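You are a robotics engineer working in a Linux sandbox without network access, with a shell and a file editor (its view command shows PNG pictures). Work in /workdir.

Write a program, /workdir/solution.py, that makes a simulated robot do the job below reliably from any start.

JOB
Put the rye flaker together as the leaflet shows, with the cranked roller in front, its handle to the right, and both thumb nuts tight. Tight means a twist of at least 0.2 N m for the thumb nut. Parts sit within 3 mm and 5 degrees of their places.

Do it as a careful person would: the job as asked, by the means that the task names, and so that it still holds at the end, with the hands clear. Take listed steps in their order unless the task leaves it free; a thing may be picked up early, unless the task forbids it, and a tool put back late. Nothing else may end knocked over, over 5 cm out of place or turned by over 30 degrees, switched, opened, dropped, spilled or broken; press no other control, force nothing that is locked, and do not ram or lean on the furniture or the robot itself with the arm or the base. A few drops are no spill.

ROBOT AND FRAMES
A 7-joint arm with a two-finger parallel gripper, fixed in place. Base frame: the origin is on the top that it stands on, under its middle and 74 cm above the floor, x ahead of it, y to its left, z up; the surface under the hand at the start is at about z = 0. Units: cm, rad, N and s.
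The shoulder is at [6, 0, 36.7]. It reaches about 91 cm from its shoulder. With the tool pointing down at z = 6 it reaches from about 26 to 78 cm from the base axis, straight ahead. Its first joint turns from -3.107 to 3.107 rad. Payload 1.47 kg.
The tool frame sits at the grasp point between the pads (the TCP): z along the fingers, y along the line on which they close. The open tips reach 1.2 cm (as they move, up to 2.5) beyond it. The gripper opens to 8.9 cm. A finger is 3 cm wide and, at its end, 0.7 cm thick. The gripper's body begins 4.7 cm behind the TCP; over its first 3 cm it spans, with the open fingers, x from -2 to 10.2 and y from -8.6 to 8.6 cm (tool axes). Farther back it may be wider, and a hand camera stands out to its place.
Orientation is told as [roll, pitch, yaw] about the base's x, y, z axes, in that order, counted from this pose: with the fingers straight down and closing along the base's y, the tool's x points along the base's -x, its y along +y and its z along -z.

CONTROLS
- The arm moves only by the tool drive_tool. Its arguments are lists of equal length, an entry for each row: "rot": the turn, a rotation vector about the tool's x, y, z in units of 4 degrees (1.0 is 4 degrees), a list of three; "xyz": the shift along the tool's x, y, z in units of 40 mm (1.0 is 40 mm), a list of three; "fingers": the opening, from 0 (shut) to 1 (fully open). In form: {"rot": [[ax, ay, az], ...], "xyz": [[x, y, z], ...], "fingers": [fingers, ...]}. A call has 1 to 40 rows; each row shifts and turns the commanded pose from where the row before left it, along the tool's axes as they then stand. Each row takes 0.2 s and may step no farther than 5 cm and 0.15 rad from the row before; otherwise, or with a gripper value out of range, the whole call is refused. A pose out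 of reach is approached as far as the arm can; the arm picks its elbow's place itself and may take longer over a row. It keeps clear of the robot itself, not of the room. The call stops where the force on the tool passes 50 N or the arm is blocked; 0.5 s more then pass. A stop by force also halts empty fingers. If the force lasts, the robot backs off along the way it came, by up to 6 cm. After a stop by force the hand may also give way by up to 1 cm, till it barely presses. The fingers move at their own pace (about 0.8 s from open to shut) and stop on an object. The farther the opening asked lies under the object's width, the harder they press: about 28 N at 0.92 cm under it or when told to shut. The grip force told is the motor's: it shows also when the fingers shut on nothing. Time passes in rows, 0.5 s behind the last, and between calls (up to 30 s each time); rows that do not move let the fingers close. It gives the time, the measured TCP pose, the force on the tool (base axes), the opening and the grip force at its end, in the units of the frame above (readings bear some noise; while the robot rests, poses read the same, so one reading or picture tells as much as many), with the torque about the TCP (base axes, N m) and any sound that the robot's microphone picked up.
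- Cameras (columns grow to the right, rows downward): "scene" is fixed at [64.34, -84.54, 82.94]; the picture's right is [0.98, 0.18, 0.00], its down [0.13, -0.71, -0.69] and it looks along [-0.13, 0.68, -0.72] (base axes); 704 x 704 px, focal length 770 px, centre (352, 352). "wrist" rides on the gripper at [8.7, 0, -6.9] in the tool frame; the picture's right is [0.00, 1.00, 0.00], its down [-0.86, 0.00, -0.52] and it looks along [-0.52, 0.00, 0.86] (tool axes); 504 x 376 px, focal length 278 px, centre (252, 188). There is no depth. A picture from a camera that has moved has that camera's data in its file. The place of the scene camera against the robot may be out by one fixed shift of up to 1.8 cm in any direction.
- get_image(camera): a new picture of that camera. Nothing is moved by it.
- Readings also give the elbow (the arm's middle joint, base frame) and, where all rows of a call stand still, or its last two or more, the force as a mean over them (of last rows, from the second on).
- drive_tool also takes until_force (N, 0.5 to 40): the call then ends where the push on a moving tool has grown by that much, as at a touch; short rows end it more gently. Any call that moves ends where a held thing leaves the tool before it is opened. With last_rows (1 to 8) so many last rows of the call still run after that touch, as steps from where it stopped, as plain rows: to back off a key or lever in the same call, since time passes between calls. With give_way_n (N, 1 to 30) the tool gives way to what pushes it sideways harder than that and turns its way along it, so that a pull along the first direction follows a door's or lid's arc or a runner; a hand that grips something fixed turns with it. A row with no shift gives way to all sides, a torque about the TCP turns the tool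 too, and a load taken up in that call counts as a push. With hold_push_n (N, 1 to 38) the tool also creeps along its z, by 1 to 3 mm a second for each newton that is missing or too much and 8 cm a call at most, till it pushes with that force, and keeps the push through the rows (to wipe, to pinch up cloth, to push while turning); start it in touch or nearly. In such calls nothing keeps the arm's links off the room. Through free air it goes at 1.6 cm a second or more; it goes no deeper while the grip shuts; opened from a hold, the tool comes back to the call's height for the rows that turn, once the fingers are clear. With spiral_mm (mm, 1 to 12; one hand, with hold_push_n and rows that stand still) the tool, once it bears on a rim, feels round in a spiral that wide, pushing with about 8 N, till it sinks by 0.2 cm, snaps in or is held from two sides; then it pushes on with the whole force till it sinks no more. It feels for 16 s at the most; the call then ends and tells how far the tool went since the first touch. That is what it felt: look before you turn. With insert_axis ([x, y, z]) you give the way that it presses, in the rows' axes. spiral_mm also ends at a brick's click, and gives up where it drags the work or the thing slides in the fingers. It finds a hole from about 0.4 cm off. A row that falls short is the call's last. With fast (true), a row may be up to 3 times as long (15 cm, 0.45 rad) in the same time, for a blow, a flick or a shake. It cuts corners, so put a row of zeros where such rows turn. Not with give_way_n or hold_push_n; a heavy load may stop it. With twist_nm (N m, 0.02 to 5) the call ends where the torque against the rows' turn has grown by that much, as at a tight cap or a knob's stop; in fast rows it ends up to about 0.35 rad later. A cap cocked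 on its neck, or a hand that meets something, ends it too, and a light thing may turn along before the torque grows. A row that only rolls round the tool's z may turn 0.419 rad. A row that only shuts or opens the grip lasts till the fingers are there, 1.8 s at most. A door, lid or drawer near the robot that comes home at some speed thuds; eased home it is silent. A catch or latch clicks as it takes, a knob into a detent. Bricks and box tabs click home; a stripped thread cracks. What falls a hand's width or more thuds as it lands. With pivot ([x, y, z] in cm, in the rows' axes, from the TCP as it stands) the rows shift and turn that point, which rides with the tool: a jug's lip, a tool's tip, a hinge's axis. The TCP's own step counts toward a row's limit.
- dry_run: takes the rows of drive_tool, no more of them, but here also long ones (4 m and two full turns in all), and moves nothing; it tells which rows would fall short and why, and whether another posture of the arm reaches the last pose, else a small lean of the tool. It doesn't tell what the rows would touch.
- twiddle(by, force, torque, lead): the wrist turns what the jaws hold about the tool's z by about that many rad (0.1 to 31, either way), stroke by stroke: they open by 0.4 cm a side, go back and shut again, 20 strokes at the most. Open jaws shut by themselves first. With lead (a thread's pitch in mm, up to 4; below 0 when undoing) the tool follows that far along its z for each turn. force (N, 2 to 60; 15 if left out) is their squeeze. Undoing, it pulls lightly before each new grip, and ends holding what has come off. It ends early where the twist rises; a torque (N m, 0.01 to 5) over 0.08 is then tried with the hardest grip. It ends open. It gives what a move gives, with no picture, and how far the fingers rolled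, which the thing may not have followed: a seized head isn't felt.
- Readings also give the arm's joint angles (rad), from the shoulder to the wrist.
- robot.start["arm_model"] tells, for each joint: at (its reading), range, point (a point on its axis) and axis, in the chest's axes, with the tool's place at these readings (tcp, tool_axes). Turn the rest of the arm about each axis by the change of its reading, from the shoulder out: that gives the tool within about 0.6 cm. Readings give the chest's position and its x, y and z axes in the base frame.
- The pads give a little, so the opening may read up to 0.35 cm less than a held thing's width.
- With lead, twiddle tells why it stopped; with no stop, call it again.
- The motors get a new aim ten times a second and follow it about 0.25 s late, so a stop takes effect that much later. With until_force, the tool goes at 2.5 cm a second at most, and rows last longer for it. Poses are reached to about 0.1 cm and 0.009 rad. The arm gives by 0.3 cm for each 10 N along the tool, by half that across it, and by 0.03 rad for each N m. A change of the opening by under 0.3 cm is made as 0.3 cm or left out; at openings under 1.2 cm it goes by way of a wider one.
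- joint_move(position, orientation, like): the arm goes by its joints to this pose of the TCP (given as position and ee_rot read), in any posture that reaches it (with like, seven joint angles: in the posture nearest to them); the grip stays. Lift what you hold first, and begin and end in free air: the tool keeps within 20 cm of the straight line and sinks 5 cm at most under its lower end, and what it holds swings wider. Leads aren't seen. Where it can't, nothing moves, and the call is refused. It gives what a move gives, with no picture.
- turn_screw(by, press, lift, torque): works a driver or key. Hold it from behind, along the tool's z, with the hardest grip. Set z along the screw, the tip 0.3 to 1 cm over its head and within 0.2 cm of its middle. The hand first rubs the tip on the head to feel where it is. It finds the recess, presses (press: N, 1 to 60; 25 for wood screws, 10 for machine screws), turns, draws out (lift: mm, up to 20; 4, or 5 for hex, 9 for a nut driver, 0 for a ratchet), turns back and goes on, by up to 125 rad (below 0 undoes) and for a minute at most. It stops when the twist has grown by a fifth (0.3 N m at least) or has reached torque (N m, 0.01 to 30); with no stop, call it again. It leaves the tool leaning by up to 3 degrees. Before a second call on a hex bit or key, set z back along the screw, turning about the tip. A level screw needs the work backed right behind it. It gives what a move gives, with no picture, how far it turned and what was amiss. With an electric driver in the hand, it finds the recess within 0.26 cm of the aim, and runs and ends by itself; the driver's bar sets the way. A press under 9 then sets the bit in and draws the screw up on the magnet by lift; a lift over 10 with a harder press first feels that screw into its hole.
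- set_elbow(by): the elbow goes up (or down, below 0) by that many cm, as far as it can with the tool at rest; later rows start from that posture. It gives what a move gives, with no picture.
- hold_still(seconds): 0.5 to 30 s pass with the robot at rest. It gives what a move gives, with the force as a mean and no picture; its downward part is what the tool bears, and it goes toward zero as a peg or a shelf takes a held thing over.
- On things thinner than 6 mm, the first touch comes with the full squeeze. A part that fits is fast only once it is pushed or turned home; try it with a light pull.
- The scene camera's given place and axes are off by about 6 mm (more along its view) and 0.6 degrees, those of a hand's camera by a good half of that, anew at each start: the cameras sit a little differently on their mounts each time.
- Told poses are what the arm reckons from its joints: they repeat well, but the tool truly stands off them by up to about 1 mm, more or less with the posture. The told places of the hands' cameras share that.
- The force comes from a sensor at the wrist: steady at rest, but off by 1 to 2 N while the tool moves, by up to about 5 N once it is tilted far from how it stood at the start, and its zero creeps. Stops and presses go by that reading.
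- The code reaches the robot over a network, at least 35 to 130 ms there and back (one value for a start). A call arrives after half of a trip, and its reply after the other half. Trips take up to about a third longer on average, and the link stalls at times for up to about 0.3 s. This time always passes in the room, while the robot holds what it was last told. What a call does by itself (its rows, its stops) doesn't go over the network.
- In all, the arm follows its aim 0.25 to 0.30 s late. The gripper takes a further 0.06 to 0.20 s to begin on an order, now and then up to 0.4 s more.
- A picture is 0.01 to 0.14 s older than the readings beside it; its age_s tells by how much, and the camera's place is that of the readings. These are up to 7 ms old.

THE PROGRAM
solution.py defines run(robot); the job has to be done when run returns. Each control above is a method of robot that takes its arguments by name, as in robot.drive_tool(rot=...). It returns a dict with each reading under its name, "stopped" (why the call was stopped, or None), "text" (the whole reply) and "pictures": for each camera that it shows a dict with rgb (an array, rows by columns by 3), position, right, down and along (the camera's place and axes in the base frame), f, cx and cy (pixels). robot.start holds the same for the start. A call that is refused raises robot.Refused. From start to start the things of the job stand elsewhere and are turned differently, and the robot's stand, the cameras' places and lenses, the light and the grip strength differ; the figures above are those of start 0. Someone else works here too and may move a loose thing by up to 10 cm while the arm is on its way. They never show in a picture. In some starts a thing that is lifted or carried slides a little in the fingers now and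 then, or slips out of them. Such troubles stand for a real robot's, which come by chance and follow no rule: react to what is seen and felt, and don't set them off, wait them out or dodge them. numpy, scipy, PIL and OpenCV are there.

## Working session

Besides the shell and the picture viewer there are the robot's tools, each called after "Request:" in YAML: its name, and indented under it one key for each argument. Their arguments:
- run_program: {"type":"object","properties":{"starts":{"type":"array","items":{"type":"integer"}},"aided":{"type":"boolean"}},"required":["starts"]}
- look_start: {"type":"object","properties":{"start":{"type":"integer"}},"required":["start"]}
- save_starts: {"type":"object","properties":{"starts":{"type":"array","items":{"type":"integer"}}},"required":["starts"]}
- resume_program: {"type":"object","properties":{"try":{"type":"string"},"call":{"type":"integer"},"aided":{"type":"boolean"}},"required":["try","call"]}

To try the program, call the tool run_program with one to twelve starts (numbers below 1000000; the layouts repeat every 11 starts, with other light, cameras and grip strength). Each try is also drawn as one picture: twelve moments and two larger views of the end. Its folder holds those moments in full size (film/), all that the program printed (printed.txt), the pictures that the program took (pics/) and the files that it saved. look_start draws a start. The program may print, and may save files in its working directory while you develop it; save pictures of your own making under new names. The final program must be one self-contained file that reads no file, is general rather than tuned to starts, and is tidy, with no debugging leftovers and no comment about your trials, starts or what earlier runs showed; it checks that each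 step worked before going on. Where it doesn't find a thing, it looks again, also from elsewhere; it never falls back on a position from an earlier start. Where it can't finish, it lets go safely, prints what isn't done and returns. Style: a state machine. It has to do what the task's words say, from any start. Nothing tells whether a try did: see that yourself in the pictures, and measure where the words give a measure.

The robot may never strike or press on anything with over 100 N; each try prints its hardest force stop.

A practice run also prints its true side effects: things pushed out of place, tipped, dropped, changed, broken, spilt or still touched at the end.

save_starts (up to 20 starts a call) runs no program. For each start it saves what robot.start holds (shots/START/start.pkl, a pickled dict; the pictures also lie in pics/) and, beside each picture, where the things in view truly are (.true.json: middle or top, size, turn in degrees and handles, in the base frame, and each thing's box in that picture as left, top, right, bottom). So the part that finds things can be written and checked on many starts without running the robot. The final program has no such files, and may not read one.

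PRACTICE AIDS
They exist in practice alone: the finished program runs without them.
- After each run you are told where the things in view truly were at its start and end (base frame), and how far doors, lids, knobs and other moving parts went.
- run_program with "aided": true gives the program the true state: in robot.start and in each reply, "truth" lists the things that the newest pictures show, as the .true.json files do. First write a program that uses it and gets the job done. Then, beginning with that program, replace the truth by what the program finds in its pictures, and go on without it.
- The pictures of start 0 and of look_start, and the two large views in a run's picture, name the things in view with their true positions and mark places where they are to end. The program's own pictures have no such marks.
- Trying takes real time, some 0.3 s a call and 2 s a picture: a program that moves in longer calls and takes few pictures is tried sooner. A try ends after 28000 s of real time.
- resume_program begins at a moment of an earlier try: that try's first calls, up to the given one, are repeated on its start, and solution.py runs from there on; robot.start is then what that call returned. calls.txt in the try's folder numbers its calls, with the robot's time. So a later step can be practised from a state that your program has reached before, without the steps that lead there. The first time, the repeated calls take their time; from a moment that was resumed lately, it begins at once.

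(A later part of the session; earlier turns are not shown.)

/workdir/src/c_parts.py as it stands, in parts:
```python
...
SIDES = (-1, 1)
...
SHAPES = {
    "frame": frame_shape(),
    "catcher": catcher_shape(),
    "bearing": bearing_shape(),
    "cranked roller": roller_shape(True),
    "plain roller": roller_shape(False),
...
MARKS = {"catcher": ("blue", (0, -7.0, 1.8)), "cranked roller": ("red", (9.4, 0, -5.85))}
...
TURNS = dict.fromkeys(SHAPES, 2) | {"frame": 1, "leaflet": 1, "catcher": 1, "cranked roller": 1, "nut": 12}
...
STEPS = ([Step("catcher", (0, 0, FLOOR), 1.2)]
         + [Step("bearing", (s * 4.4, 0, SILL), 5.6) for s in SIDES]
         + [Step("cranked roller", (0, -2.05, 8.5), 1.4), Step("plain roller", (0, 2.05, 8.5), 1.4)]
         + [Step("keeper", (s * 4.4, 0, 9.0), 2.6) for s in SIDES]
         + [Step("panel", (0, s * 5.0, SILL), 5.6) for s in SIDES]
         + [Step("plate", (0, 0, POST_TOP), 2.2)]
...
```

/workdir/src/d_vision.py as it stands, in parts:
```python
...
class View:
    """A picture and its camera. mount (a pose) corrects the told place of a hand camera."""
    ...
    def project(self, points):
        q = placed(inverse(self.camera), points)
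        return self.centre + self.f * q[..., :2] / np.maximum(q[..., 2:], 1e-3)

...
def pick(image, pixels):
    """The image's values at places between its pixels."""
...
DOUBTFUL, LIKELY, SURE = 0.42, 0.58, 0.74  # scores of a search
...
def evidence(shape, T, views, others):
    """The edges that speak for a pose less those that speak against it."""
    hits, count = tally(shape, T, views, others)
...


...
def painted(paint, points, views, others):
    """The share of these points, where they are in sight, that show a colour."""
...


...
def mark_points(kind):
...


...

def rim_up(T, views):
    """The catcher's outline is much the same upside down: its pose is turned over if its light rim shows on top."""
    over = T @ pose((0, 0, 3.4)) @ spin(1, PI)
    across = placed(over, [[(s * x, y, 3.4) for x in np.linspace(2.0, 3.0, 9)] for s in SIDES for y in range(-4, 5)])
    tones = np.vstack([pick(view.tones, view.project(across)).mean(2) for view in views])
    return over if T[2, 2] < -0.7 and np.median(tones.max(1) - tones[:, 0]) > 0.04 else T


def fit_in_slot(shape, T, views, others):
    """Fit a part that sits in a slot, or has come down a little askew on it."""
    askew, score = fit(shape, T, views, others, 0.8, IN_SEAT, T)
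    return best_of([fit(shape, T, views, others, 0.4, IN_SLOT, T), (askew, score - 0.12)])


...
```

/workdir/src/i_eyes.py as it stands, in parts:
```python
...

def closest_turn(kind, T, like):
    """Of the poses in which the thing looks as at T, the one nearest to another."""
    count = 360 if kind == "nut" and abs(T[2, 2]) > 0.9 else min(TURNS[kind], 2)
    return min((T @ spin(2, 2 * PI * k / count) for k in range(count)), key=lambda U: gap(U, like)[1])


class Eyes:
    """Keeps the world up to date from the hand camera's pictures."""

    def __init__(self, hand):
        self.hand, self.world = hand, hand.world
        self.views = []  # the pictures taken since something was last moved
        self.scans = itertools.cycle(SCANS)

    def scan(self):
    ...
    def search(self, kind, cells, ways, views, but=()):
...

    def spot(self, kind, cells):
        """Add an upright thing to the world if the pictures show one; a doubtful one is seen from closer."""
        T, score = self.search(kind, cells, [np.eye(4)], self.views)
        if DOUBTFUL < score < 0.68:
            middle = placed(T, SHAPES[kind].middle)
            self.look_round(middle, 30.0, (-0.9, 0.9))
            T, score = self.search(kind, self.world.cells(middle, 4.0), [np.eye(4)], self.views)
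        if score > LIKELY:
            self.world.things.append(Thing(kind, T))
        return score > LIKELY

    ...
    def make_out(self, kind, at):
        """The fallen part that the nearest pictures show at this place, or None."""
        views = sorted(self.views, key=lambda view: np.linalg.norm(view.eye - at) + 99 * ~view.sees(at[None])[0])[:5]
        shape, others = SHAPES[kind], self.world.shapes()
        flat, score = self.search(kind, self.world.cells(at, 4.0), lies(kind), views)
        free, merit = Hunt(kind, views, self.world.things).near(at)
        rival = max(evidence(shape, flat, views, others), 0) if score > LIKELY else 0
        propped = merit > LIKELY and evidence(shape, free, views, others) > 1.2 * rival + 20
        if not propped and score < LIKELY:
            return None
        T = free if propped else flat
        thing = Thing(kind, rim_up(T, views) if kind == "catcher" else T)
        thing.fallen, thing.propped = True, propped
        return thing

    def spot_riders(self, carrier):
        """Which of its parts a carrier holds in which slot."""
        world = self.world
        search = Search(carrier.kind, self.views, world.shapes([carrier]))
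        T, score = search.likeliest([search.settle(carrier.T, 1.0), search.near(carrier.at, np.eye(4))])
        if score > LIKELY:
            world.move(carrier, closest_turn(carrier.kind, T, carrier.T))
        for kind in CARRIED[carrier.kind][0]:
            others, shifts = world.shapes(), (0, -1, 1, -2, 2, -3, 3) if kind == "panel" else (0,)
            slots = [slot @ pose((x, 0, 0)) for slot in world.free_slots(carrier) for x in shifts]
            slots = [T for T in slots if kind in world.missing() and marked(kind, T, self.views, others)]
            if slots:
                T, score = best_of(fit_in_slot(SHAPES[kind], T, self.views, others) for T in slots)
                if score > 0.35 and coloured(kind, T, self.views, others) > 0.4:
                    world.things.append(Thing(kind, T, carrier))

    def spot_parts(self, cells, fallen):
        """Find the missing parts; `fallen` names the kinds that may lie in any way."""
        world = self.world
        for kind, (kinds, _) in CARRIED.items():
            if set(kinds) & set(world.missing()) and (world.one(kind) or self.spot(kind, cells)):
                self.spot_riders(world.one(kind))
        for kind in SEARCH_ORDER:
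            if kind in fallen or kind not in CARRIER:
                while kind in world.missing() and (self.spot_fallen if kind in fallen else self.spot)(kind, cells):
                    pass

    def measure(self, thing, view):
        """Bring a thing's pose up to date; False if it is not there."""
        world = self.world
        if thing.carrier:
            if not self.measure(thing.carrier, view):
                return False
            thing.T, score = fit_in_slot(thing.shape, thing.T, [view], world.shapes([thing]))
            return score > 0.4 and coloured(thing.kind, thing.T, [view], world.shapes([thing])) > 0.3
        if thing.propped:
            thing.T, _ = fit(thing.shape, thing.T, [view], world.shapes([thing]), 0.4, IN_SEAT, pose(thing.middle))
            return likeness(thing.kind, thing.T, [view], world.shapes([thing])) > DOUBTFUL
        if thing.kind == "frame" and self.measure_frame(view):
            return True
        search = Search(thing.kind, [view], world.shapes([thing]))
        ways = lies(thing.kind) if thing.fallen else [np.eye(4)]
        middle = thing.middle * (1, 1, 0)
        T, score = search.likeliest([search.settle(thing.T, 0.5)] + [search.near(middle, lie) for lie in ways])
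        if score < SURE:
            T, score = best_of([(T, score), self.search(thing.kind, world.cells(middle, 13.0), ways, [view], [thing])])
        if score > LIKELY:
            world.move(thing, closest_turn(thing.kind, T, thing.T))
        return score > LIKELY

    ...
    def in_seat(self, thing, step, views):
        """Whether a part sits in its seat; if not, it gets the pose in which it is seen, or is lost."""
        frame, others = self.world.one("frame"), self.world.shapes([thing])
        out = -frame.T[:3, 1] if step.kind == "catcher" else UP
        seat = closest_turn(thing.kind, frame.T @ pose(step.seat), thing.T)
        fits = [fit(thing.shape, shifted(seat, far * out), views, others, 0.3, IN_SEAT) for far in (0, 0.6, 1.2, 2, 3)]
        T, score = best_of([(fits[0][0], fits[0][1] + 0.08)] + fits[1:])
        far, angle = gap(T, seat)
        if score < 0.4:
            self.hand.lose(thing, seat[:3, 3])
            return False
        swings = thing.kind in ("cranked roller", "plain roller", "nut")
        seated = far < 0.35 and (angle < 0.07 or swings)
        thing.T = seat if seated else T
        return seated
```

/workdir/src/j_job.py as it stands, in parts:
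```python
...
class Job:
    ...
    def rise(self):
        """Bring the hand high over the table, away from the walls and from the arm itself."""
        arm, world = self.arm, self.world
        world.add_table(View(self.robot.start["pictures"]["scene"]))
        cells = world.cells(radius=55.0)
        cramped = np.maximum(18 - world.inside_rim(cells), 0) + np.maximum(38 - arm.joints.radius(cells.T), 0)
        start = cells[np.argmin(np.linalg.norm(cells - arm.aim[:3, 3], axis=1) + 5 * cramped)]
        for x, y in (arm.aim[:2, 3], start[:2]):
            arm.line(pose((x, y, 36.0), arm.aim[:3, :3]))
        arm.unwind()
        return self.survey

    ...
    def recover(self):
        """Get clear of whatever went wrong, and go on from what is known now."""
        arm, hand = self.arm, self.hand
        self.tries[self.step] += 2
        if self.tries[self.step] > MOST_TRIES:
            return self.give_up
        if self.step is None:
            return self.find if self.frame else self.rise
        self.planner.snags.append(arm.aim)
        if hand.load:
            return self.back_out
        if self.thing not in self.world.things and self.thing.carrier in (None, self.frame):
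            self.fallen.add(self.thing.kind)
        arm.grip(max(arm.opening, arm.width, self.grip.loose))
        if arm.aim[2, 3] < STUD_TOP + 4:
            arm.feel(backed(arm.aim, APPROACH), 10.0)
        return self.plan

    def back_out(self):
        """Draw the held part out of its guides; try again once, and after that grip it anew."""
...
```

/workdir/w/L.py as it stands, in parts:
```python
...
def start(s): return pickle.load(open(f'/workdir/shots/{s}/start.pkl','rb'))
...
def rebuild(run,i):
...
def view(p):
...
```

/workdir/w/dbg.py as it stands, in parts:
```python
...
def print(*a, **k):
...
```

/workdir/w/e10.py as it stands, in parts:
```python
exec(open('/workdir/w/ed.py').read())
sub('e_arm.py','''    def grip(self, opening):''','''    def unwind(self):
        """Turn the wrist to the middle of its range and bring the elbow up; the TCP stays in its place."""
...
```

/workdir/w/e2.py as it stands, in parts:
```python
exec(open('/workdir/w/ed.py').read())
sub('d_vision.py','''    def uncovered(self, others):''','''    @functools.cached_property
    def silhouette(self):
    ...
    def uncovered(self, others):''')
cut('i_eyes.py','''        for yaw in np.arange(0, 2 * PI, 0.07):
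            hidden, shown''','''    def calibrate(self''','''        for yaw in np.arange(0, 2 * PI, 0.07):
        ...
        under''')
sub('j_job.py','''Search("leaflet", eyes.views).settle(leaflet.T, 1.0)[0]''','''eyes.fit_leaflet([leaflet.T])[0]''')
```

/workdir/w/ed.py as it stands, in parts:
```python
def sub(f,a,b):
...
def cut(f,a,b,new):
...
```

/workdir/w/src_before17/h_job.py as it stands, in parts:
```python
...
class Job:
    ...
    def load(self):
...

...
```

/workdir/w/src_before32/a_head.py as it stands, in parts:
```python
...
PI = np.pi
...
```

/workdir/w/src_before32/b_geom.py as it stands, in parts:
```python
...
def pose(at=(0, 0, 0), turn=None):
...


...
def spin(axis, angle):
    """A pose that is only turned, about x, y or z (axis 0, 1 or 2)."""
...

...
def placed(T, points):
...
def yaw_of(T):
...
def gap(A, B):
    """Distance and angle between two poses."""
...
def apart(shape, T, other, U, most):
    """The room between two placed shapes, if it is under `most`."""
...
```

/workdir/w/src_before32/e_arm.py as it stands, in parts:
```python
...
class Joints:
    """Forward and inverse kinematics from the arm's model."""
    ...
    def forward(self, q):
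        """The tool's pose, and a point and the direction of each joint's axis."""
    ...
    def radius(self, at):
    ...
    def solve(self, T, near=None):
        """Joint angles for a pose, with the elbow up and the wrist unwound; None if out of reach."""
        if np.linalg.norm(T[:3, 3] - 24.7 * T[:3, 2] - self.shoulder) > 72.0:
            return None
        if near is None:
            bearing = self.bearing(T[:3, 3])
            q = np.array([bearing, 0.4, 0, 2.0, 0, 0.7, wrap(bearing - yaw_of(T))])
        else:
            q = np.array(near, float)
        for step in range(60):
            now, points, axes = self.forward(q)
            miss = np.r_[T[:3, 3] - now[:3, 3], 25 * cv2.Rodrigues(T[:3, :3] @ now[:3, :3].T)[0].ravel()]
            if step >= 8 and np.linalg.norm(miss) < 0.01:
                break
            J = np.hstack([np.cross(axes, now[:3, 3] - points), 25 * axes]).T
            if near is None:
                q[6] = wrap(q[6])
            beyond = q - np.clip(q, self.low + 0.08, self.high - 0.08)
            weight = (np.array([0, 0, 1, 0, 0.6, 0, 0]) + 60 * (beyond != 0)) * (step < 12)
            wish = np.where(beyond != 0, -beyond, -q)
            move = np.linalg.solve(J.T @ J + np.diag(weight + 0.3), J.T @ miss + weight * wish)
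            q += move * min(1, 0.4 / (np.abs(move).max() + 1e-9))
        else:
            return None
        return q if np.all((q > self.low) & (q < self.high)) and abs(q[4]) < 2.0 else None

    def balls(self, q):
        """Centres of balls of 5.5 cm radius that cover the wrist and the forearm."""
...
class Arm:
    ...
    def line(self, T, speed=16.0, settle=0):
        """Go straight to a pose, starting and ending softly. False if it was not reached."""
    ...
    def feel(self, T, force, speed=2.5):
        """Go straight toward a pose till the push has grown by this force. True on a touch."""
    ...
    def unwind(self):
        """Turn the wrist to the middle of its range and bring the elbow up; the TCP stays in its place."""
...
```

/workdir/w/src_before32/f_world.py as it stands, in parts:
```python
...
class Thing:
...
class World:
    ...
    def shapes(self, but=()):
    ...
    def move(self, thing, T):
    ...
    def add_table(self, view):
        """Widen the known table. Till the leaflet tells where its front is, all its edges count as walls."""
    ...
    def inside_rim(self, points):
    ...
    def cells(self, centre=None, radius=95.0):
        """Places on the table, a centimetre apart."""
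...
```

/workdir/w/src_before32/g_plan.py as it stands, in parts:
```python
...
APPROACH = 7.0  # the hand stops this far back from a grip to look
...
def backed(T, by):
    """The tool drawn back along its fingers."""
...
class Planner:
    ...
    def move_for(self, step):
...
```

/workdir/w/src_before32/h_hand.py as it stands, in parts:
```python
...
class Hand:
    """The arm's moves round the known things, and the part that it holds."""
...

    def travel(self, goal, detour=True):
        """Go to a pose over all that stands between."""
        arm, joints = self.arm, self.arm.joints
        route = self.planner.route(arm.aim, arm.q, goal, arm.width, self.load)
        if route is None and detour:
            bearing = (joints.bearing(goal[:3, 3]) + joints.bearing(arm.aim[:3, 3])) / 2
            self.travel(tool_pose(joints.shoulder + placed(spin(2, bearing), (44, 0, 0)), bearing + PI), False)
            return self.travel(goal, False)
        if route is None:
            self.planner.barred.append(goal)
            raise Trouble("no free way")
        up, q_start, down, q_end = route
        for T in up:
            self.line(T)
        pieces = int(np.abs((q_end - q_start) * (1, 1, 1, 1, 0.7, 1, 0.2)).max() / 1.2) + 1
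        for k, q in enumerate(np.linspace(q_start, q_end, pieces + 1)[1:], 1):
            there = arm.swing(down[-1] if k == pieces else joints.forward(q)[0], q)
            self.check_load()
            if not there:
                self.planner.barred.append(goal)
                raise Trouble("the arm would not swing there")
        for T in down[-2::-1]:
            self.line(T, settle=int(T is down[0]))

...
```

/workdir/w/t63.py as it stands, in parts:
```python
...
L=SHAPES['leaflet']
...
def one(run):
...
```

View /workdir/w/a.png

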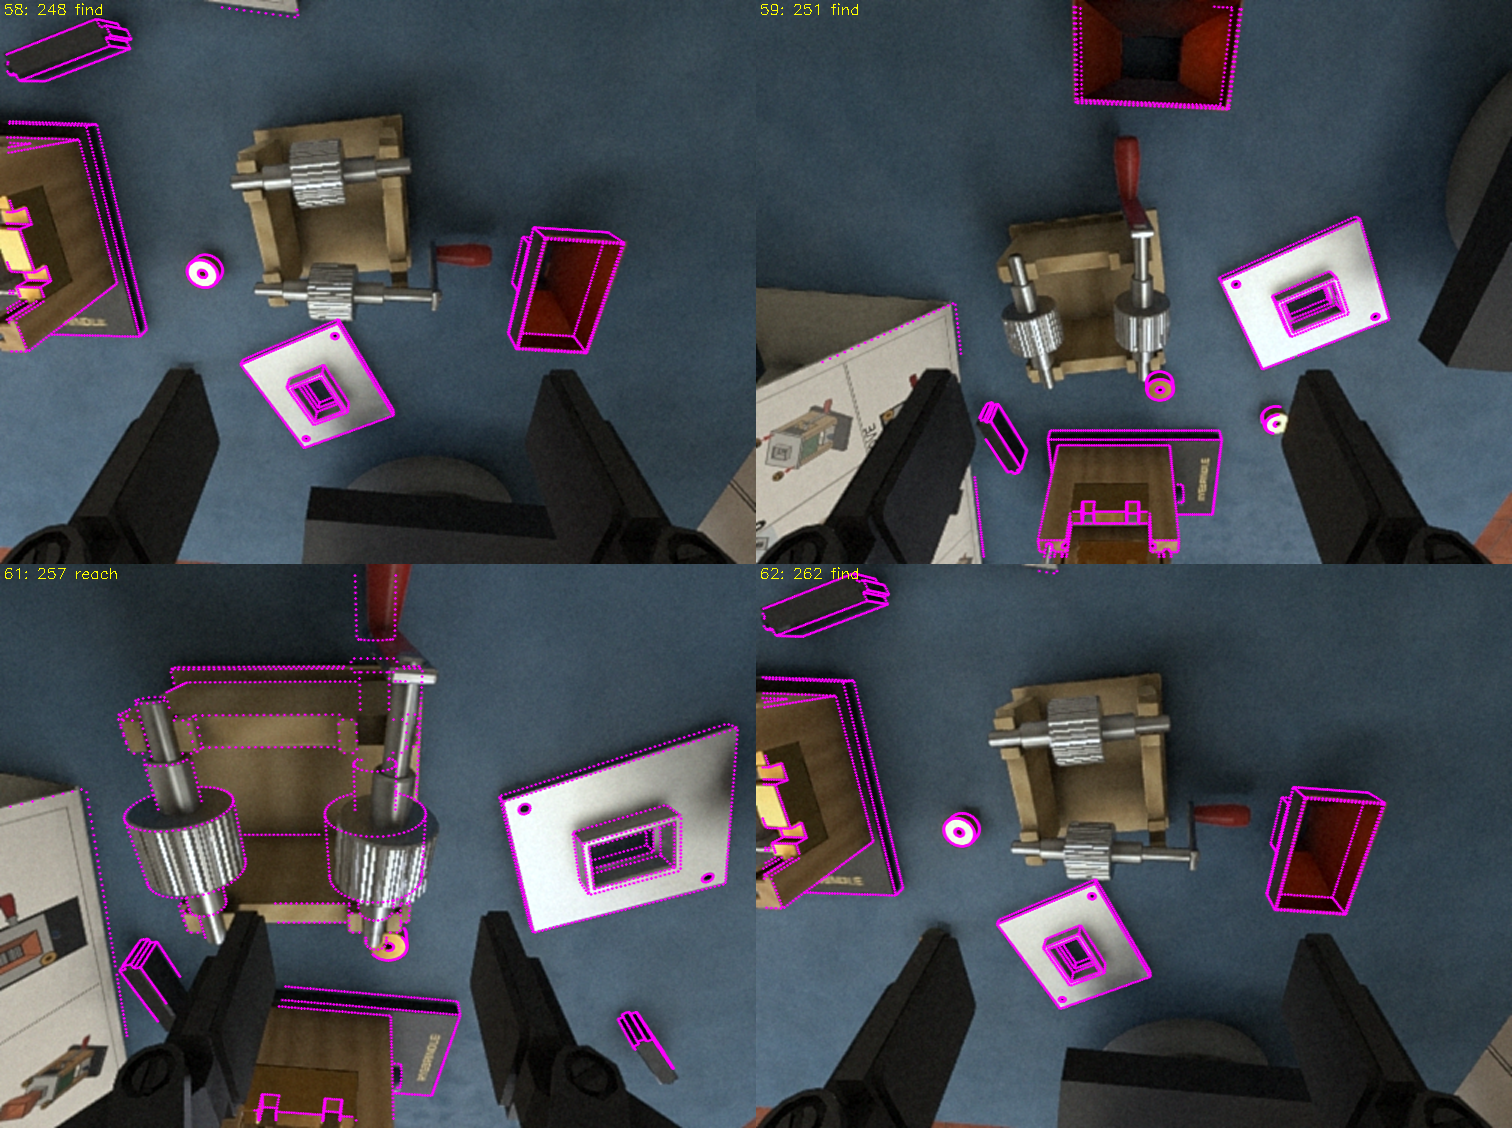

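```bash
cd /workdir && cat > w/e3.py <<'E'
exec(open('/workdir/w/ed.py').read())
cut('d_vision.py','def rim_up(','def fit_in_slot','''def turned_over(T):
    """The catcher's pose with its top and bottom exchanged."""
    return T @ pose((0, 0, 3.4)) @ spin(1, PI)


def rim_up(T, views):
    """The catcher's outline is much the same upside down: its pose is turned over if its light rim shows on top."""
    over = turned_over(T)
    across = placed(over, [[(s * x, y, 3.4) for x in np.linspace(2.0, 3.0, 9)] for s in SIDES for y in range(-4, 5)])
    tones = np.vstack([pick(view.tones, view.project(across)).mean(2) for view in views])
    return over if T[2, 2] < -0.7 and np.median(tones.max(1) - tones[:, 0]) > 0.04 else T


def closest_turn(kind, T, like):
    """Of the poses in which the thing looks as at T, the one nearest to another."""
    count = 360 if kind == "nut" and abs(T[2, 2]) > 0.9 else min(TURNS[kind], 2)
    return min((T @ spin(2, 2 * PI * k / count) for k in range(count)), key=lambda U: gap(U, like)[1])


def same_way(kind, T, like, views, others):
    """The same for a pose that was just fitted. The catcher's box has like ends: only its knob tells them apart."""
    def merit(U):
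        knob = painted(MARKS[kind][0], placed(U, mark_points(kind)), views, others)
        return 40 * knob + evidence(SHAPES[kind], U, views, others) + 6 * U[:3, 1] @ like[:3, 1]

    if kind != "catcher":
        return closest_turn(kind, T, like)
    T = turned_over(T) if T[:3, 2] @ like[:3, 2] < -0.7 else T
    return max((T, T @ spin(2, PI)), key=merit)


''')
cut('i_eyes.py','def closest_turn','class Eyes','')
sub('i_eyes.py','''        if score > LIKELY:
            self.world.things.append(Thing(kind, T))
        return''','''        if score > LIKELY:
            self.world.things.append(Thing(kind, same_way(kind, T, T, self.views, self.world.shapes())))
        return''')
sub('i_eyes.py','''Thing(kind, rim_up(T, views) if kind == "catcher" else T)''','''Thing(kind, same_way(kind, T, rim_up(T, views) if kind == "catcher" else T, views, others))''')
sub('i_eyes.py','''            world.move(thing, closest_turn(thing.kind, T, thing.T))''','''            world.move(thing, same_way(thing.kind, T, thing.T, [view], search.others))''')
sub('i_eyes.py','''        far, angle = gap(T, seat)
        if score < 0.4:''','''        T = same_way(thing.kind, T, seat, views, others)
        far, angle = gap(T, seat)
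        if score < 0.4:''')
sub('i_eyes.py','''    def spot_riders(self, carrier):
        """Which of its parts a carrier holds in which slot."""''','''    def spot_riders(self, carrier, fallen):
        """Which of its parts a carrier holds in which slot; one that has fallen may only seem to be there."""''')
sub('i_eyes.py','''                if score > 0.35 and coloured''','''                if score > (LIKELY if kind in fallen else 0.35) and coloured''')
sub('i_eyes.py','''self.spot_riders(world.one(kind))''','''self.spot_riders(world.one(kind), fallen)''')
E
python3 w/e3.py; cat > w/t67.py <<'E'
exec(open('/workdir/w/L.py').read())
def eyes(run,i):
    sh,J,W,P=rebuild(run,i)
    class R: start=pickle.load(open('/workdir/runs/%s/start.pkl'%run,'rb'))
    H=Hand(R); H.world=W; H.planner=P; E=Eyes(H); E.look_round=lambda *a: None
    return sh,W,P,E
if __name__=='__main__':
  for run,idx in (('031_start3',(23,24,25,26)),('030_start44',(15,16,17))):
    sh,W,P,E=eyes(run,idx[0]); c=W.one('catcher'); c.fallen=run<'031' and False or run>'031'
    for i in idx: print(run,i,E.measure(c,view(sh[i])),c.at,round(np.degrees(yaw_of(c.T))),round(c.T[2,2]))
  sh,W,P,E=eyes('031_start3',31); c=W.one('catcher'); print('reversed in seat',E.in_seat(c,STEPS[0],[view(sh[31])]))
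  sh,W,P,E=eyes('031_start6',58); E.views=[view(sh[i]) for i in (58,59,60)]
  E.spot_parts(W.cells(np.array([13,-35,0]),25),{'cranked roller'}); r=W.one('cranked roller')
  print(r.middle,r.carrier,r.propped,np.degrees(np.arccos(r.T[2,2])),np.degrees(yaw_of(r.T)),E.measure(r,view(sh[61])),r.middle)
  m=P.move_for(STEPS[3]); print(m[0].kind,m[1].width,m[2])
E
python3 w/t67.py; sed -n 560,600p runs/031_start9/log.txt | cut -c1-170
```

```text
031_start3 23 True [37.18 52.42  0.  ] -67 1
031_start3 24 True [37.35 52.38  0.  ] -66 1
031_start3 25 True [37.15 52.42  0.  ] -67 1
031_start3 26 True [37.17 52.32 -0.01] -66 1
030_start44 15 True [ 19.83 -14.25   0.  ] -131 1
030_start44 16 True [ 19.89 -14.25   0.01] -131 1
030_start44 17 True [ 19.89 -14.25   0.01] -131 1
reversed in seat False
[ 10.08 -35.35   5.96] None True 9.505132096521463 -173.38592484625343 True [ 10.16 -35.31   5.84]
cranked roller 4.0 False
237 drive 1  t 375.8 [41.3  -8.73 26.3 ] F [ 0.1 -0.2  0.2] w 8.83 0.0 q   
238 joint 0  t 380.3 [42.4  -0.29 26.37] F [ 0.2 -0.4  0. ] w 8.83 0.1 q [ 0.  -0.3 -0.1  2.5  0.1  0.9 -1.6]  
239 picture 54
    among keeper 0.92 [41.37 -5.47  0.8 ] up -0.00
240 drive 1  t 381.7 [42.4  -0.29 26.36] F [ 0.4 -0.4  0. ] w 8.83 0.1 q   
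241 joint 0  t 385.5 [41.27 -7.52 21.39] F [0.3 0.  0.4] w 8.83 0.0 q [-0.2 -0.2  0.1  2.6 -0.1  0.7  1. ]  
242 picture 55
243 drive 1  t 386.5 [41.27 -7.52 21.41] F [0.3 0.1 0.2] w 8.83 0.1 q   
244 joint 0  t 389.5 [41.79 -4.07 21.45] F [-0.1 -0.3  0.2] w 8.83 0.0 q [-0.1 -0.2 -0.   2.6  0.1  0.7 -1. ]  
245 picture 56
    among keeper 0.92 [41.37 -5.48  0.8 ] up -0.00
   cpu 5.0
    leaflet [75.78 -4.72] -46 | frame [ 39.35 -20.38] -50 | rest [ 74.38 -16.94] 123 | plain roller [ 40.91 -19.08] -50 | holder [49.22  7.38] 157 | panel [48.06  4.85] 1
!! truth 52 57 {(22.3, 10.6, 1.3): (50.0, 0), (40.1, -5.4, 0.8): (92.0, 90)} known [(array([22.36, 10.54,  1.22]), 0), (array([40.12, -5.53,  0.8 ]), 90)]
== plan keeper keeper
    grip tilt 52 w 7.9 cost 4.72 park True at [41.37 -5.48  0.8 ]
== reach keeper keeper
246 drive 1  t 395.2 [41.8  -4.05 21.44] F [-0.1 -0.3  0.2] w 8.83 0.1 q   
247 joint 0  t 397.4 [ 44.13 -13.72  17.39] F [-0.4  0.3  0.6] w 8.83 0.0 q [-0.3 -0.  -0.1  2.8 -0.2 -0.2 -0.6]  
248 joint 0  t 399.2 [41.94 -9.78 20.58] F [-0.8  1.1  1.3] w 8.83 0.1 q [-0.7  0.2 -0.   3.  -0.7 -1.  -0.1]  
249 drive 1  t 400.0 [42.01 -9.79 18.61] F [-0.8  0.9  1.9] w 8.83 0.1 q   
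250 drive 4  t 401.3 [39.2  -6.93 15.8 ] F [-0.4  0.6  1.5] w 8.83 0.1 q   {'out of reach, approached as far as the arm can': "row 3 (row 3: the arm would meet the robot'
>>> trouble: a straight move fell short
== recover keeper keeper
251 drive 1  t 402.1 [39.22 -6.97 15.82] F [-0.7  0.9  1.8] w 8.83 0.0 q   
252 drive 15 {'until_force': 10.0} t 402.9 [39.11 -7.02 15.91] F [-1.   0.8  1.7] w 8.83 0.0 q   {'out of reach, approached as far as the arm can': "row 1 (row 1: the arm
== plan keeper keeper
    grip tilt 52 w 7.9 cost 4.72 park True at [41.37 -5.48  0.8 ]
== reach keeper keeper
253 drive 1  t 404.2 [39.11 -7.   15.91] F [-0.8  1.   1.6] w 8.83 0.0 q   
>>> trouble: no free way
== recover keeper keeper
254 drive 1  t 405.6 [39.11 -7.   15.91] F [-0.6  0.8  1.7] w 8.83 0.1 q   
== plan keeper keeper
    grip tilt 52 w 7.9 cost 4.72 park True at [41.37 -5.48  0.8 ]
== reach keeper keeper
255 drive 1  t 407.0 [39.11 -7.   15.91] F [-0.7  0.6  1.7] w 8.83 0.0 q   
>>> trouble: no free way
== recover keeper keeper
256 drive 1  t 408.6 [39.11 -7.   15.91] F [-0.6  0.8  1.6] w 8.83 0.1 q   
== plan keeper keeper
```

```bash
cd /workdir && grep -h "meet the robot" runs/*/log.txt | grep -o "the arm would meet[^\"]*" | sort | uniq -c | cut -c1-200; grep -l "meet the robot" runs/*/log.txt | tr '\n' ' '; python3 - <<'E'
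import pickle,glob,re,numpy as np
st=pickle.load(open('shots/48/start.pkl','rb')); print(st['arm_model']['range'])
Q=[]
for f in glob.glob('runs/0[23]*/log.txt'):
    for l in open(f):
        m=re.search(r'joint.* q \[([^\]]*)\]',l)
        if m: Q.append([float(x) for x in m.group(1).split()])
Q=np.array(Q); print(np.unique(Q[Q[:,3]>2.55,3],return_counts=True)); print(Q[Q[:,3]>2.75])
E
sed -n 1690,1722p runs/031_start10/log.txt | cut -c1-170
```

```text
      1 the arm would meet the robot's body; short by 0.4 cm and 0.0 rad)
      1 the arm would meet the robot's body; short by 0.5 cm and 0.0 rad)
      1 the arm would meet the robot's body; short by 1.1 cm and 0.0 rad)
runs/031_start9/log.txt [[-3.05433, 3.05433], [-2.02458, 2.05949], [-3.05433, 3.05433], [-0.05236, 3.15905], [-3.05433, 3.05433], [-1.65806, 3.10669], [-3.05433, 3.05433]]
(array([2.6, 2.7, 2.8, 2.9, 3. , 3.1]), array([280, 208, 123,  68,  40,  20]))
[[ 0.3 -0.3  0.1 ... -0.4  0.7 -0.6]
 [-0.1 -0.1  0.  ... -0.   0.5  1.7]
 [ 0.3 -0.2  0.  ... -0.   0.4  0.2]
 ...
 [ 0.8 -0.6  0.  ... -0.1  0.7  0.9]
 [ 0.8 -0.6 -0.  ...  0.1  0.8 -1. ]
 [ 0.8 -0.2  0.  ...  0.   0.4  0.2]]
826 drive 8  t 1393.8 [ 35.27 -20.64  15.62] F [ 0.5 -2.  -0.2] w 4.6 0.1 q   
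827 drive 2  t 1394.8 [ 33.27 -18.68  13.59] F [ 0.4 -2.  -0.3] w 4.6 0.0 q   
828 drive 5  t 1396.3 [ 28.29 -18.64   8.61] F [ 0.5 -2.1 -0.1] w 4.6 0.0 q   
829 picture 172
    measure nut True [-0.22 -0.36 -0.  ] 0.2 ERR [ 0.05  0.08 -0.14] 7.1 tilt 90.0/90
!! take nut w 2.6 cost 2.7 topples False propped False park True
== take nut nut
830 drive 1  t 1397.6 [ 28.46 -19.89   7.37] F [ 0.8 -1.9 -0.4] w 4.6 0.0 q   
831 drive 4 {'until_force': 5.0} t 1399.0 [ 28.93 -20.79   6.21] F [ 0.4 -2.  -0.3] w 4.6 0.2 q   
832 picture 173
    fit nut score 0.88 d [-0.01  0.01 -0.07] r [0.2  0.11 0.  ]
833 drive 8 {'until_force': 5.0} t 1401.2 [ 30.06 -22.84   3.02] F [ 0.3 -2.  -0.1] w 4.6 0.0 q   
834 drive 1  t 1402.6 [ 30.1  -22.74   3.05] F [ 0.5 -2.1 -0.2] w 2.56 27.8 q   
835 drive 2  t 1403.5 [ 30.1  -22.75   3.05] F [ 0.4 -2.  -0.2] w 2.56 28.5 q   
836 picture 174
    fit nut score 0.96 d [-0.    0.02  0.05] r [-0.04  1.27  0.  ]
837 drive 3  t 1404.8 [ 30.06 -22.84   5.29] F [ 0.6 -2.2 -0.9] w 2.56 27.9 q   
== park nut nut
>>> trouble: no free way
== recover nut nut
== back_out nut nut
838 drive 5 {'until_force': 20.0} t 1407.4 [ 30.03 -22.82   7.5 ] F [ 0.4 -2.2 -0.8] w 2.56 27.6 q   
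== park nut nut
>>> trouble: no free way
== recover nut nut
== back_out nut nut
839 drive 5 {'until_force': 20.0} t 1409.9 [ 30.02 -22.84   9.73] F [ 0.4 -2.3 -0.5] w 2.56 27.7 q   
== park nut nut
>>> trouble: no free way
== recover nut nut
== back_out nut nut
840 drive 5 {'until_force': 20.0} t 1412.5 [ 30.   -22.83  11.93] F [ 0.5 -2.3 -0.7] w 2.56 28.4 q   
== park nut nut
```

```bash
cd /workdir && cat > w/t68.py <<'E'
exec(open('/workdir/w/L.py').read())
import re
st=start(48); J=Joints(st); Q=[]
for f in glob.glob('runs/0[23]*/log.txt'):
    for l in open(f):
        m=re.search(r'joint.* q \[([^\]]*)\]',l)
        if m: Q.append(([float(x) for x in m.group(1).split()],f[5:-8],l.split()[0]))
R=[]
for q,f,n in Q:
    if q[3]>2.55:
        T,p,_=J.forward(np.array(q)); B=J.balls(np.array(q))[:5]
        R.append((J.radius(p[5]),np.linalg.norm(p[5]-J.shoulder),p[5][2],q[3],q[1],q[5],f,n))
for r in sorted(R)[:25]: print('wrist r %.1f d %.1f z %.1f q3 %.1f q1 %.1f q5 %.1f %s %s'%r)
T,p,_=J.forward(np.array([-0.7,0.2,0,3,-.7,-1,-.1])); print(p, J.shoulder)
E
python3 w/t68.py; sed -n 1722,1730p runs/031_start10/log.txt | cut -c1-170; grep -n "joint" runs/031_start10/log.txt | awk -F: '$1<1692' | tail -1 | cut -c1-170
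```

```text
wrist r 12.7 d 18.1 z 23.7 q3 3.0 q1 0.6 q5 -1.3 023_start23 858
wrist r 13.1 d 21.1 z 20.2 q3 2.9 q1 0.8 q5 -1.4 023_start23 868
wrist r 13.9 d 18.1 z 25.1 q3 3.0 q1 0.5 q5 -1.2 029_start2 640
wrist r 14.5 d 15.1 z 41.0 q3 3.1 q1 -0.6 q5 1.1 023_start1007 624
wrist r 14.5 d 15.1 z 41.0 q3 3.1 q1 -0.6 q5 1.1 027_start38 419
wrist r 14.5 d 15.1 z 41.0 q3 3.1 q1 -0.6 q5 1.1 023_start1007 628
wrist r 14.9 d 15.1 z 34.2 q3 3.1 q1 -0.2 q5 -0.0 023_start23 1303
wrist r 14.9 d 15.1 z 34.2 q3 3.1 q1 -0.2 q5 -0.0 023_start23 1311
wrist r 14.9 d 15.1 z 34.2 q3 3.1 q1 -0.2 q5 -0.0 023_start23 1319
wrist r 15.0 d 18.1 z 26.6 q3 3.0 q1 0.4 q5 -1.2 029_start2 638
wrist r 15.0 d 15.1 z 34.8 q3 3.1 q1 -0.2 q5 0.1 023_start23 1276
wrist r 15.0 d 15.1 z 35.0 q3 3.1 q1 -0.2 q5 0.3 027_start43 400
wrist r 15.1 d 15.1 z 38.0 q3 3.1 q1 -0.4 q5 0.6 027_start36 289
wrist r 15.1 d 15.1 z 38.0 q3 3.1 q1 -0.4 q5 0.5 031_start1 847
wrist r 15.1 d 15.1 z 36.5 q3 3.1 q1 -0.3 q5 0.3 030_start44 59
wrist r 15.1 d 15.1 z 36.5 q3 3.1 q1 -0.3 q5 0.3 030_start44 64
wrist r 15.1 d 15.1 z 36.5 q3 3.1 q1 -0.3 q5 0.5 023_start23 1240
wrist r 15.1 d 15.1 z 36.5 q3 3.1 q1 -0.3 q5 0.6 023_start23 1203
wrist r 15.1 d 15.1 z 36.5 q3 3.1 q1 -0.3 q5 0.6 031_start1 636
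wrist r 15.1 d 15.1 z 36.5 q3 3.1 q1 -0.3 q5 0.4 027_start38 396
wrist r 15.1 d 15.1 z 36.5 q3 3.1 q1 -0.3 q5 0.3 027_start43 409
wrist r 15.1 d 15.1 z 36.5 q3 3.1 q1 -0.3 q5 0.7 023_start13 1023
wrist r 15.1 d 15.1 z 36.5 q3 3.1 q1 -0.3 q5 0.7 024_start35 288
wrist r 15.1 d 15.1 z 36.5 q3 3.1 q1 -0.3 q5 0.7 030_start46 283
wrist r 16.6 d 18.1 z 43.8 q3 3.0 q1 -0.6 q5 0.8 024_start34 368
[[  5.98  -0.01  36.67]
 [  5.98  -0.01  36.67]
 [ 10.44  -3.76  65.39]
 [ 14.37  -7.07  64.34]
 [ 18.76 -10.77  29.7 ]
 [ 18.76 -10.77  29.7 ]
 [ 31.07 -10.8   30.3 ]] [ 5.98 -0.01 36.67]
== park nut nut
841 joint 0  t 1415.3 [ 21.99 -32.61  14.28] F [-0.4 -1.4 -1. ] w 2.56 28.4 q [-0.8  0.  -0.1  2.7 -1.3  0.6 -1. ]  
842 joint 0  t 1417.4 [ 19.03 -27.2   13.59] F [ 0.2 -0.7 -0.9] w 2.56 28.0 q [-1.   0.1 -0.1  2.5 -0.1  0.9 -1.8]  
843 joint 0  t 1419.5 [ 33.42 -30.77  21.58] F [ 1.7 -1.9 -1.2] w 2.56 28.1 q [-1.3  0.1  0.   2.4  1.1  1.1 -2.4]  
844 drive 8  t 1421.6 [ 33.47 -30.79   7.57] F [ 1.6 -1.8 -1.1] w 2.56 27.9 q   
845 drive 3  t 1422.8 [ 33.46 -30.78   7.58] F [ 1.7 -1.9 -1. ] w 2.56 28.5 q   
846 picture 175
    fit None score 0.95 d [-0.    0.   -0.02] r [-0.   -0.31 -0.  ]
    fit None score 0.95 d [-0.    0.   -0.02] r [-0.   -0.35 -0.  ]
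1689:825 joint 0  t 1391.6 [ 35.25 -20.68  15.58] F [ 1.2 -1.3 -0.2] w 4.6 0.0 q [-0.5 -0.  -0.2  2.6 -0.   0.5 -2.7]  
```

```bash
cd /workdir && cat > w/e4.py <<'E'
exec(open('/workdir/w/ed.py').read())
sub('e_arm.py','''        if np.linalg.norm(T[:3, 3] - 24.7 * T[:3, 2] - self.shoulder) > 72.0:
            return None''','''        wrist = T[:3, 3] - 24.7 * T[:3, 2]
        if np.linalg.norm(wrist - self.shoulder) > 72.0 or self.radius(wrist) < 14.2:
            return None''')
sub('j_job.py','''        """Bring the hand high over the table, away from the walls and from the arm itself."""
        arm, world = self.arm, self.world
        world.add_table(View(self.robot.start["pictures"]["scene"]))
        cells = world.cells(radius=55.0)
        cramped = np.maximum(18 - world.inside_rim(cells), 0) + np.maximum(38 - arm.joints.radius(cells.T), 0)
        start = cells[np.argmin(np.linalg.norm(cells - arm.aim[:3, 3], axis=1) + 5 * cramped)]
        for x, y in (arm.aim[:2, 3], start[:2]):
            arm.line(pose((x, y, 36.0), arm.aim[:3, :3]))
        arm.unwind()
        return self.survey''','''        """See where the table is, and bring the hand over it."""
        self.world.add_table(View(self.robot.start["pictures"]["scene"]))
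        self.hand.climb()
        return self.survey''')
sub('h_hand.py','''    def travel(self, goal''','''    def climb(self):
        """Go high over the table, away from the walls and from the arm itself."""
        arm, world = self.arm, self.world
        cells = world.cells(radius=55.0)
        cramped = np.maximum(18 - world.inside_rim(cells), 0) + np.maximum(38 - arm.joints.radius(cells.T), 0)
        roomy = cells[np.argmin(np.linalg.norm(cells - arm.aim[:3, 3], axis=1) + 5 * cramped)]
        for x, y in (arm.aim[:2, 3], roomy[:2]):
            arm.line(pose((x, y, 36.0), arm.aim[:3, :3]))
        arm.unwind()

    def travel(self, goal''')
sub('j_job.py','''            arm.feel(backed(arm.aim, APPROACH), 10.0)
        return self.plan''','''            arm.feel(backed(arm.aim, APPROACH), 10.0)
        if sum(gap(arm.aim, T)[0] < 1 for T in self.planner.snags) > 2:
            hand.climb()
        return self.plan''')
E
python3 w/e4.py; ls w/*.py | tr '\n' ' '; grep -l -i resume w/*.py; ls -d runs/*resum* 2>/dev/null; cat w/t45.py | head -30; for s in 0 2 5 7; do grep -n -B3 "no way" runs/031_start$s/log.txt | cut -c1-200; tail -2 runs/031_start$s/calls.txt; done
```

```text
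w/L.py w/ba0.py w/crops.py w/d1.py w/d2.py w/d3.py w/d4.py w/dbg.py w/dims.py w/drop.py w/dropall.py w/drops.py w/e1.py w/e10.py w/e11.py w/e12.py w/e2.py w/e3.py w/e4.py w/e5.py w/e6.py w/e7.py w/e8.py w/e9.py w/ed.py w/exp_swing.py w/fz.py w/kinds.py w/mont.py w/pickonly.py w/pics.py w/show.py w/t1.py w/t10.py w/t11.py w/t12.py w/t13.py w/t14.py w/t15.py w/t16.py w/t17.py w/t18.py w/t19.py w/t2.py w/t20.py w/t21.py w/t22.py w/t23.py w/t24.py w/t25.py w/t26.py w/t27.py w/t28.py w/t29.py w/t3.py w/t30.py w/t31.py w/t32.py w/t33.py w/t34.py w/t35.py w/t36.py w/t37.py w/t38.py w/t4.py w/t40.py w/t41.py w/t42.py w/t43.py w/t44.py w/t45.py w/t46.py w/t47.py w/t5.py w/t50.py w/t51.py w/t52.py w/t53.py w/t54.py w/t55.py w/t56.py w/t57.py w/t58.py w/t59.py w/t6.py w/t60.py w/t61.py w/t62.py w/t63.py w/t64.py w/t65.py w/t66.py w/t67.py w/t68.py w/t7.py w/t8.py w/t9.py w/vw.py w/xlib.py exec(open('/workdir/w/crops.py').read())
class H: pass
for n in map(int,sys.argv[1:]):
    run,kind,at,a,b=CASES[n]
    sh,J,W,P=rebuild(run,a); ii=range(a,a+5 if b-a>=5 else b)
    f='/workdir/w/case%d.pkl'%n
    if not os.path.exists(f) or not os.path.getsize(f):
        h=H(); h.world=W; E=Eyes(h); E.views=[view(sh[i]) for i in ii]; t=E.make_out(kind,np.array(at))
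        if t is None: print(n,'not made out'); continue
        pickle.dump(t.T,open(f,'wb'))
    t=Thing(kind,pickle.load(open(f,'rb'))); t.fallen=True; W.things.append(t); W.unknown=8.5
    t0=time.time(); G=P.odd_grips(t); t1=time.time(); g=P.salvage(t)
    print(n,kind,len(odd_pinches(kind)),'odd',len(G),'%.0fs'%(t1-t0),g and ('w %.1f cost %.1f tilt %d topples %s carrier %s'%(g.width,g.cost,np.degrees(np.arccos(min(1,-g.tool(t.T)[2,2]))),g.topples,g.place[1] and g.place[1].kind),'tip',placed(inverse(g.hold),(0,0,tip_reach(g.width)))),'%.0fs'%(time.time()-t1),flush=True)
484-    leaflet [64.48  0.69] -44 | frame [ 48.93 -13.67] -48 | rest [ 71.33 -17.73] 136 | cranked roller [ 68.7  -20.49] -43 | plain roller [ 73.98 -14.88] -43 | holder [45.65  2.79] 137 | panel [43.
485-!! truth 42 47 {(48.2, -13.8, 2.6): (-58.0, 90), (46.0, -10.3, 7.5): (-49.0, 0)} known [(array([ 48.09, -13.73,   2.87]), 126)]
486-== plan bearing bearing
487:>>> no way to bring the bearing to its seat
240 387.8 s get_image
241 404.2 s drive_tool
961-    leaflet [ 61.93 -11.07] -134 | frame [56.58 -2.77] 151 | rest [ 42.42 -15.96] 63 | plain roller [55.61 -4.57] 151 | holder [70.32 11.93] 47 | panel [58.94  1.64] -28 | plate [23.47 -1.36] 160 
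962-!! truth 87 92 {(59.0, 1.7, 8.8): (-28.0, 0), (52.7, -12.0, 0.2): (153.0, 90)} known [(array([ 52.73, -11.92,   0.21]), 90)]
963-== plan panel panel
964:>>> no way to bring the panel to its seat
385 576.5 s get_image
386 592.0 s drive_tool
393-    leaflet [ 34.03 -50.43] -177 | frame [ 32.65 -40.72] 96 | rest [ 13.43 -40.94] 179 | cranked roller [ 13.55 -37.17] 179 | plain roller [ 13.42 -44.85] 179 | holder [ 52.8  -38.58] 1 | panel [ 
394-!! truth 40 45 {(41.9, -48.7, 0.8): (-93.0, 90), (72.9, -31.6, 1.5): (-6.0, 0)} known [(array([ 72.95, -31.56,   1.51]), 0), (array([ 41.83, -48.73,   0.81]), 90)]
395-== plan bearing bearing
396:>>> no way to bring the bearing to its seat
185 323.1 s get_image
186 334.4 s drive_tool
339-    leaflet [ 50.3  -49.94] 178 | frame [ 54.36 -31.8 ] 177 | rest [ 26.61 -41.19] 0 | cranked roller [ 26.61 -37.41] -179 | plain roller [ 26.55 -45.09] 0 | holder [ 70.63 -39.12] 175 | panel [ 7
340-!! truth 30 35 {(38.6, -35.7, 1.5): (-168.0, 0), (83.9, -32.6, 0.8): (19.0, 90)} known [(array([ 38.38, -35.61,   1.49]), 0), (array([ 83.72, -32.87,   0.79]), 90)]
341-== plan bearing bearing
342:>>> no way to bring the bearing to its seat
154 283.4 s get_image
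155 293.1 s drive_tool
```

```bash
cd /workdir && for a in "031_start0 45" "031_start2 90" "031_start5 43" "031_start7 33"; do python3 w/show.py $a 1.5; cp w/a.png "w/b_${a// /_}.png"; done; python3 - <<'E'
import cv2,glob,numpy as np
I=[cv2.imread(f) for f in sorted(glob.glob('/workdir/w/b_031*.png'))]
cv2.imwrite('/workdir/w/a.png',np.vstack([np.hstack(I[:2]),np.hstack(I[2:])]))
E
rm w/b_031*
```

```text
(no output)
```

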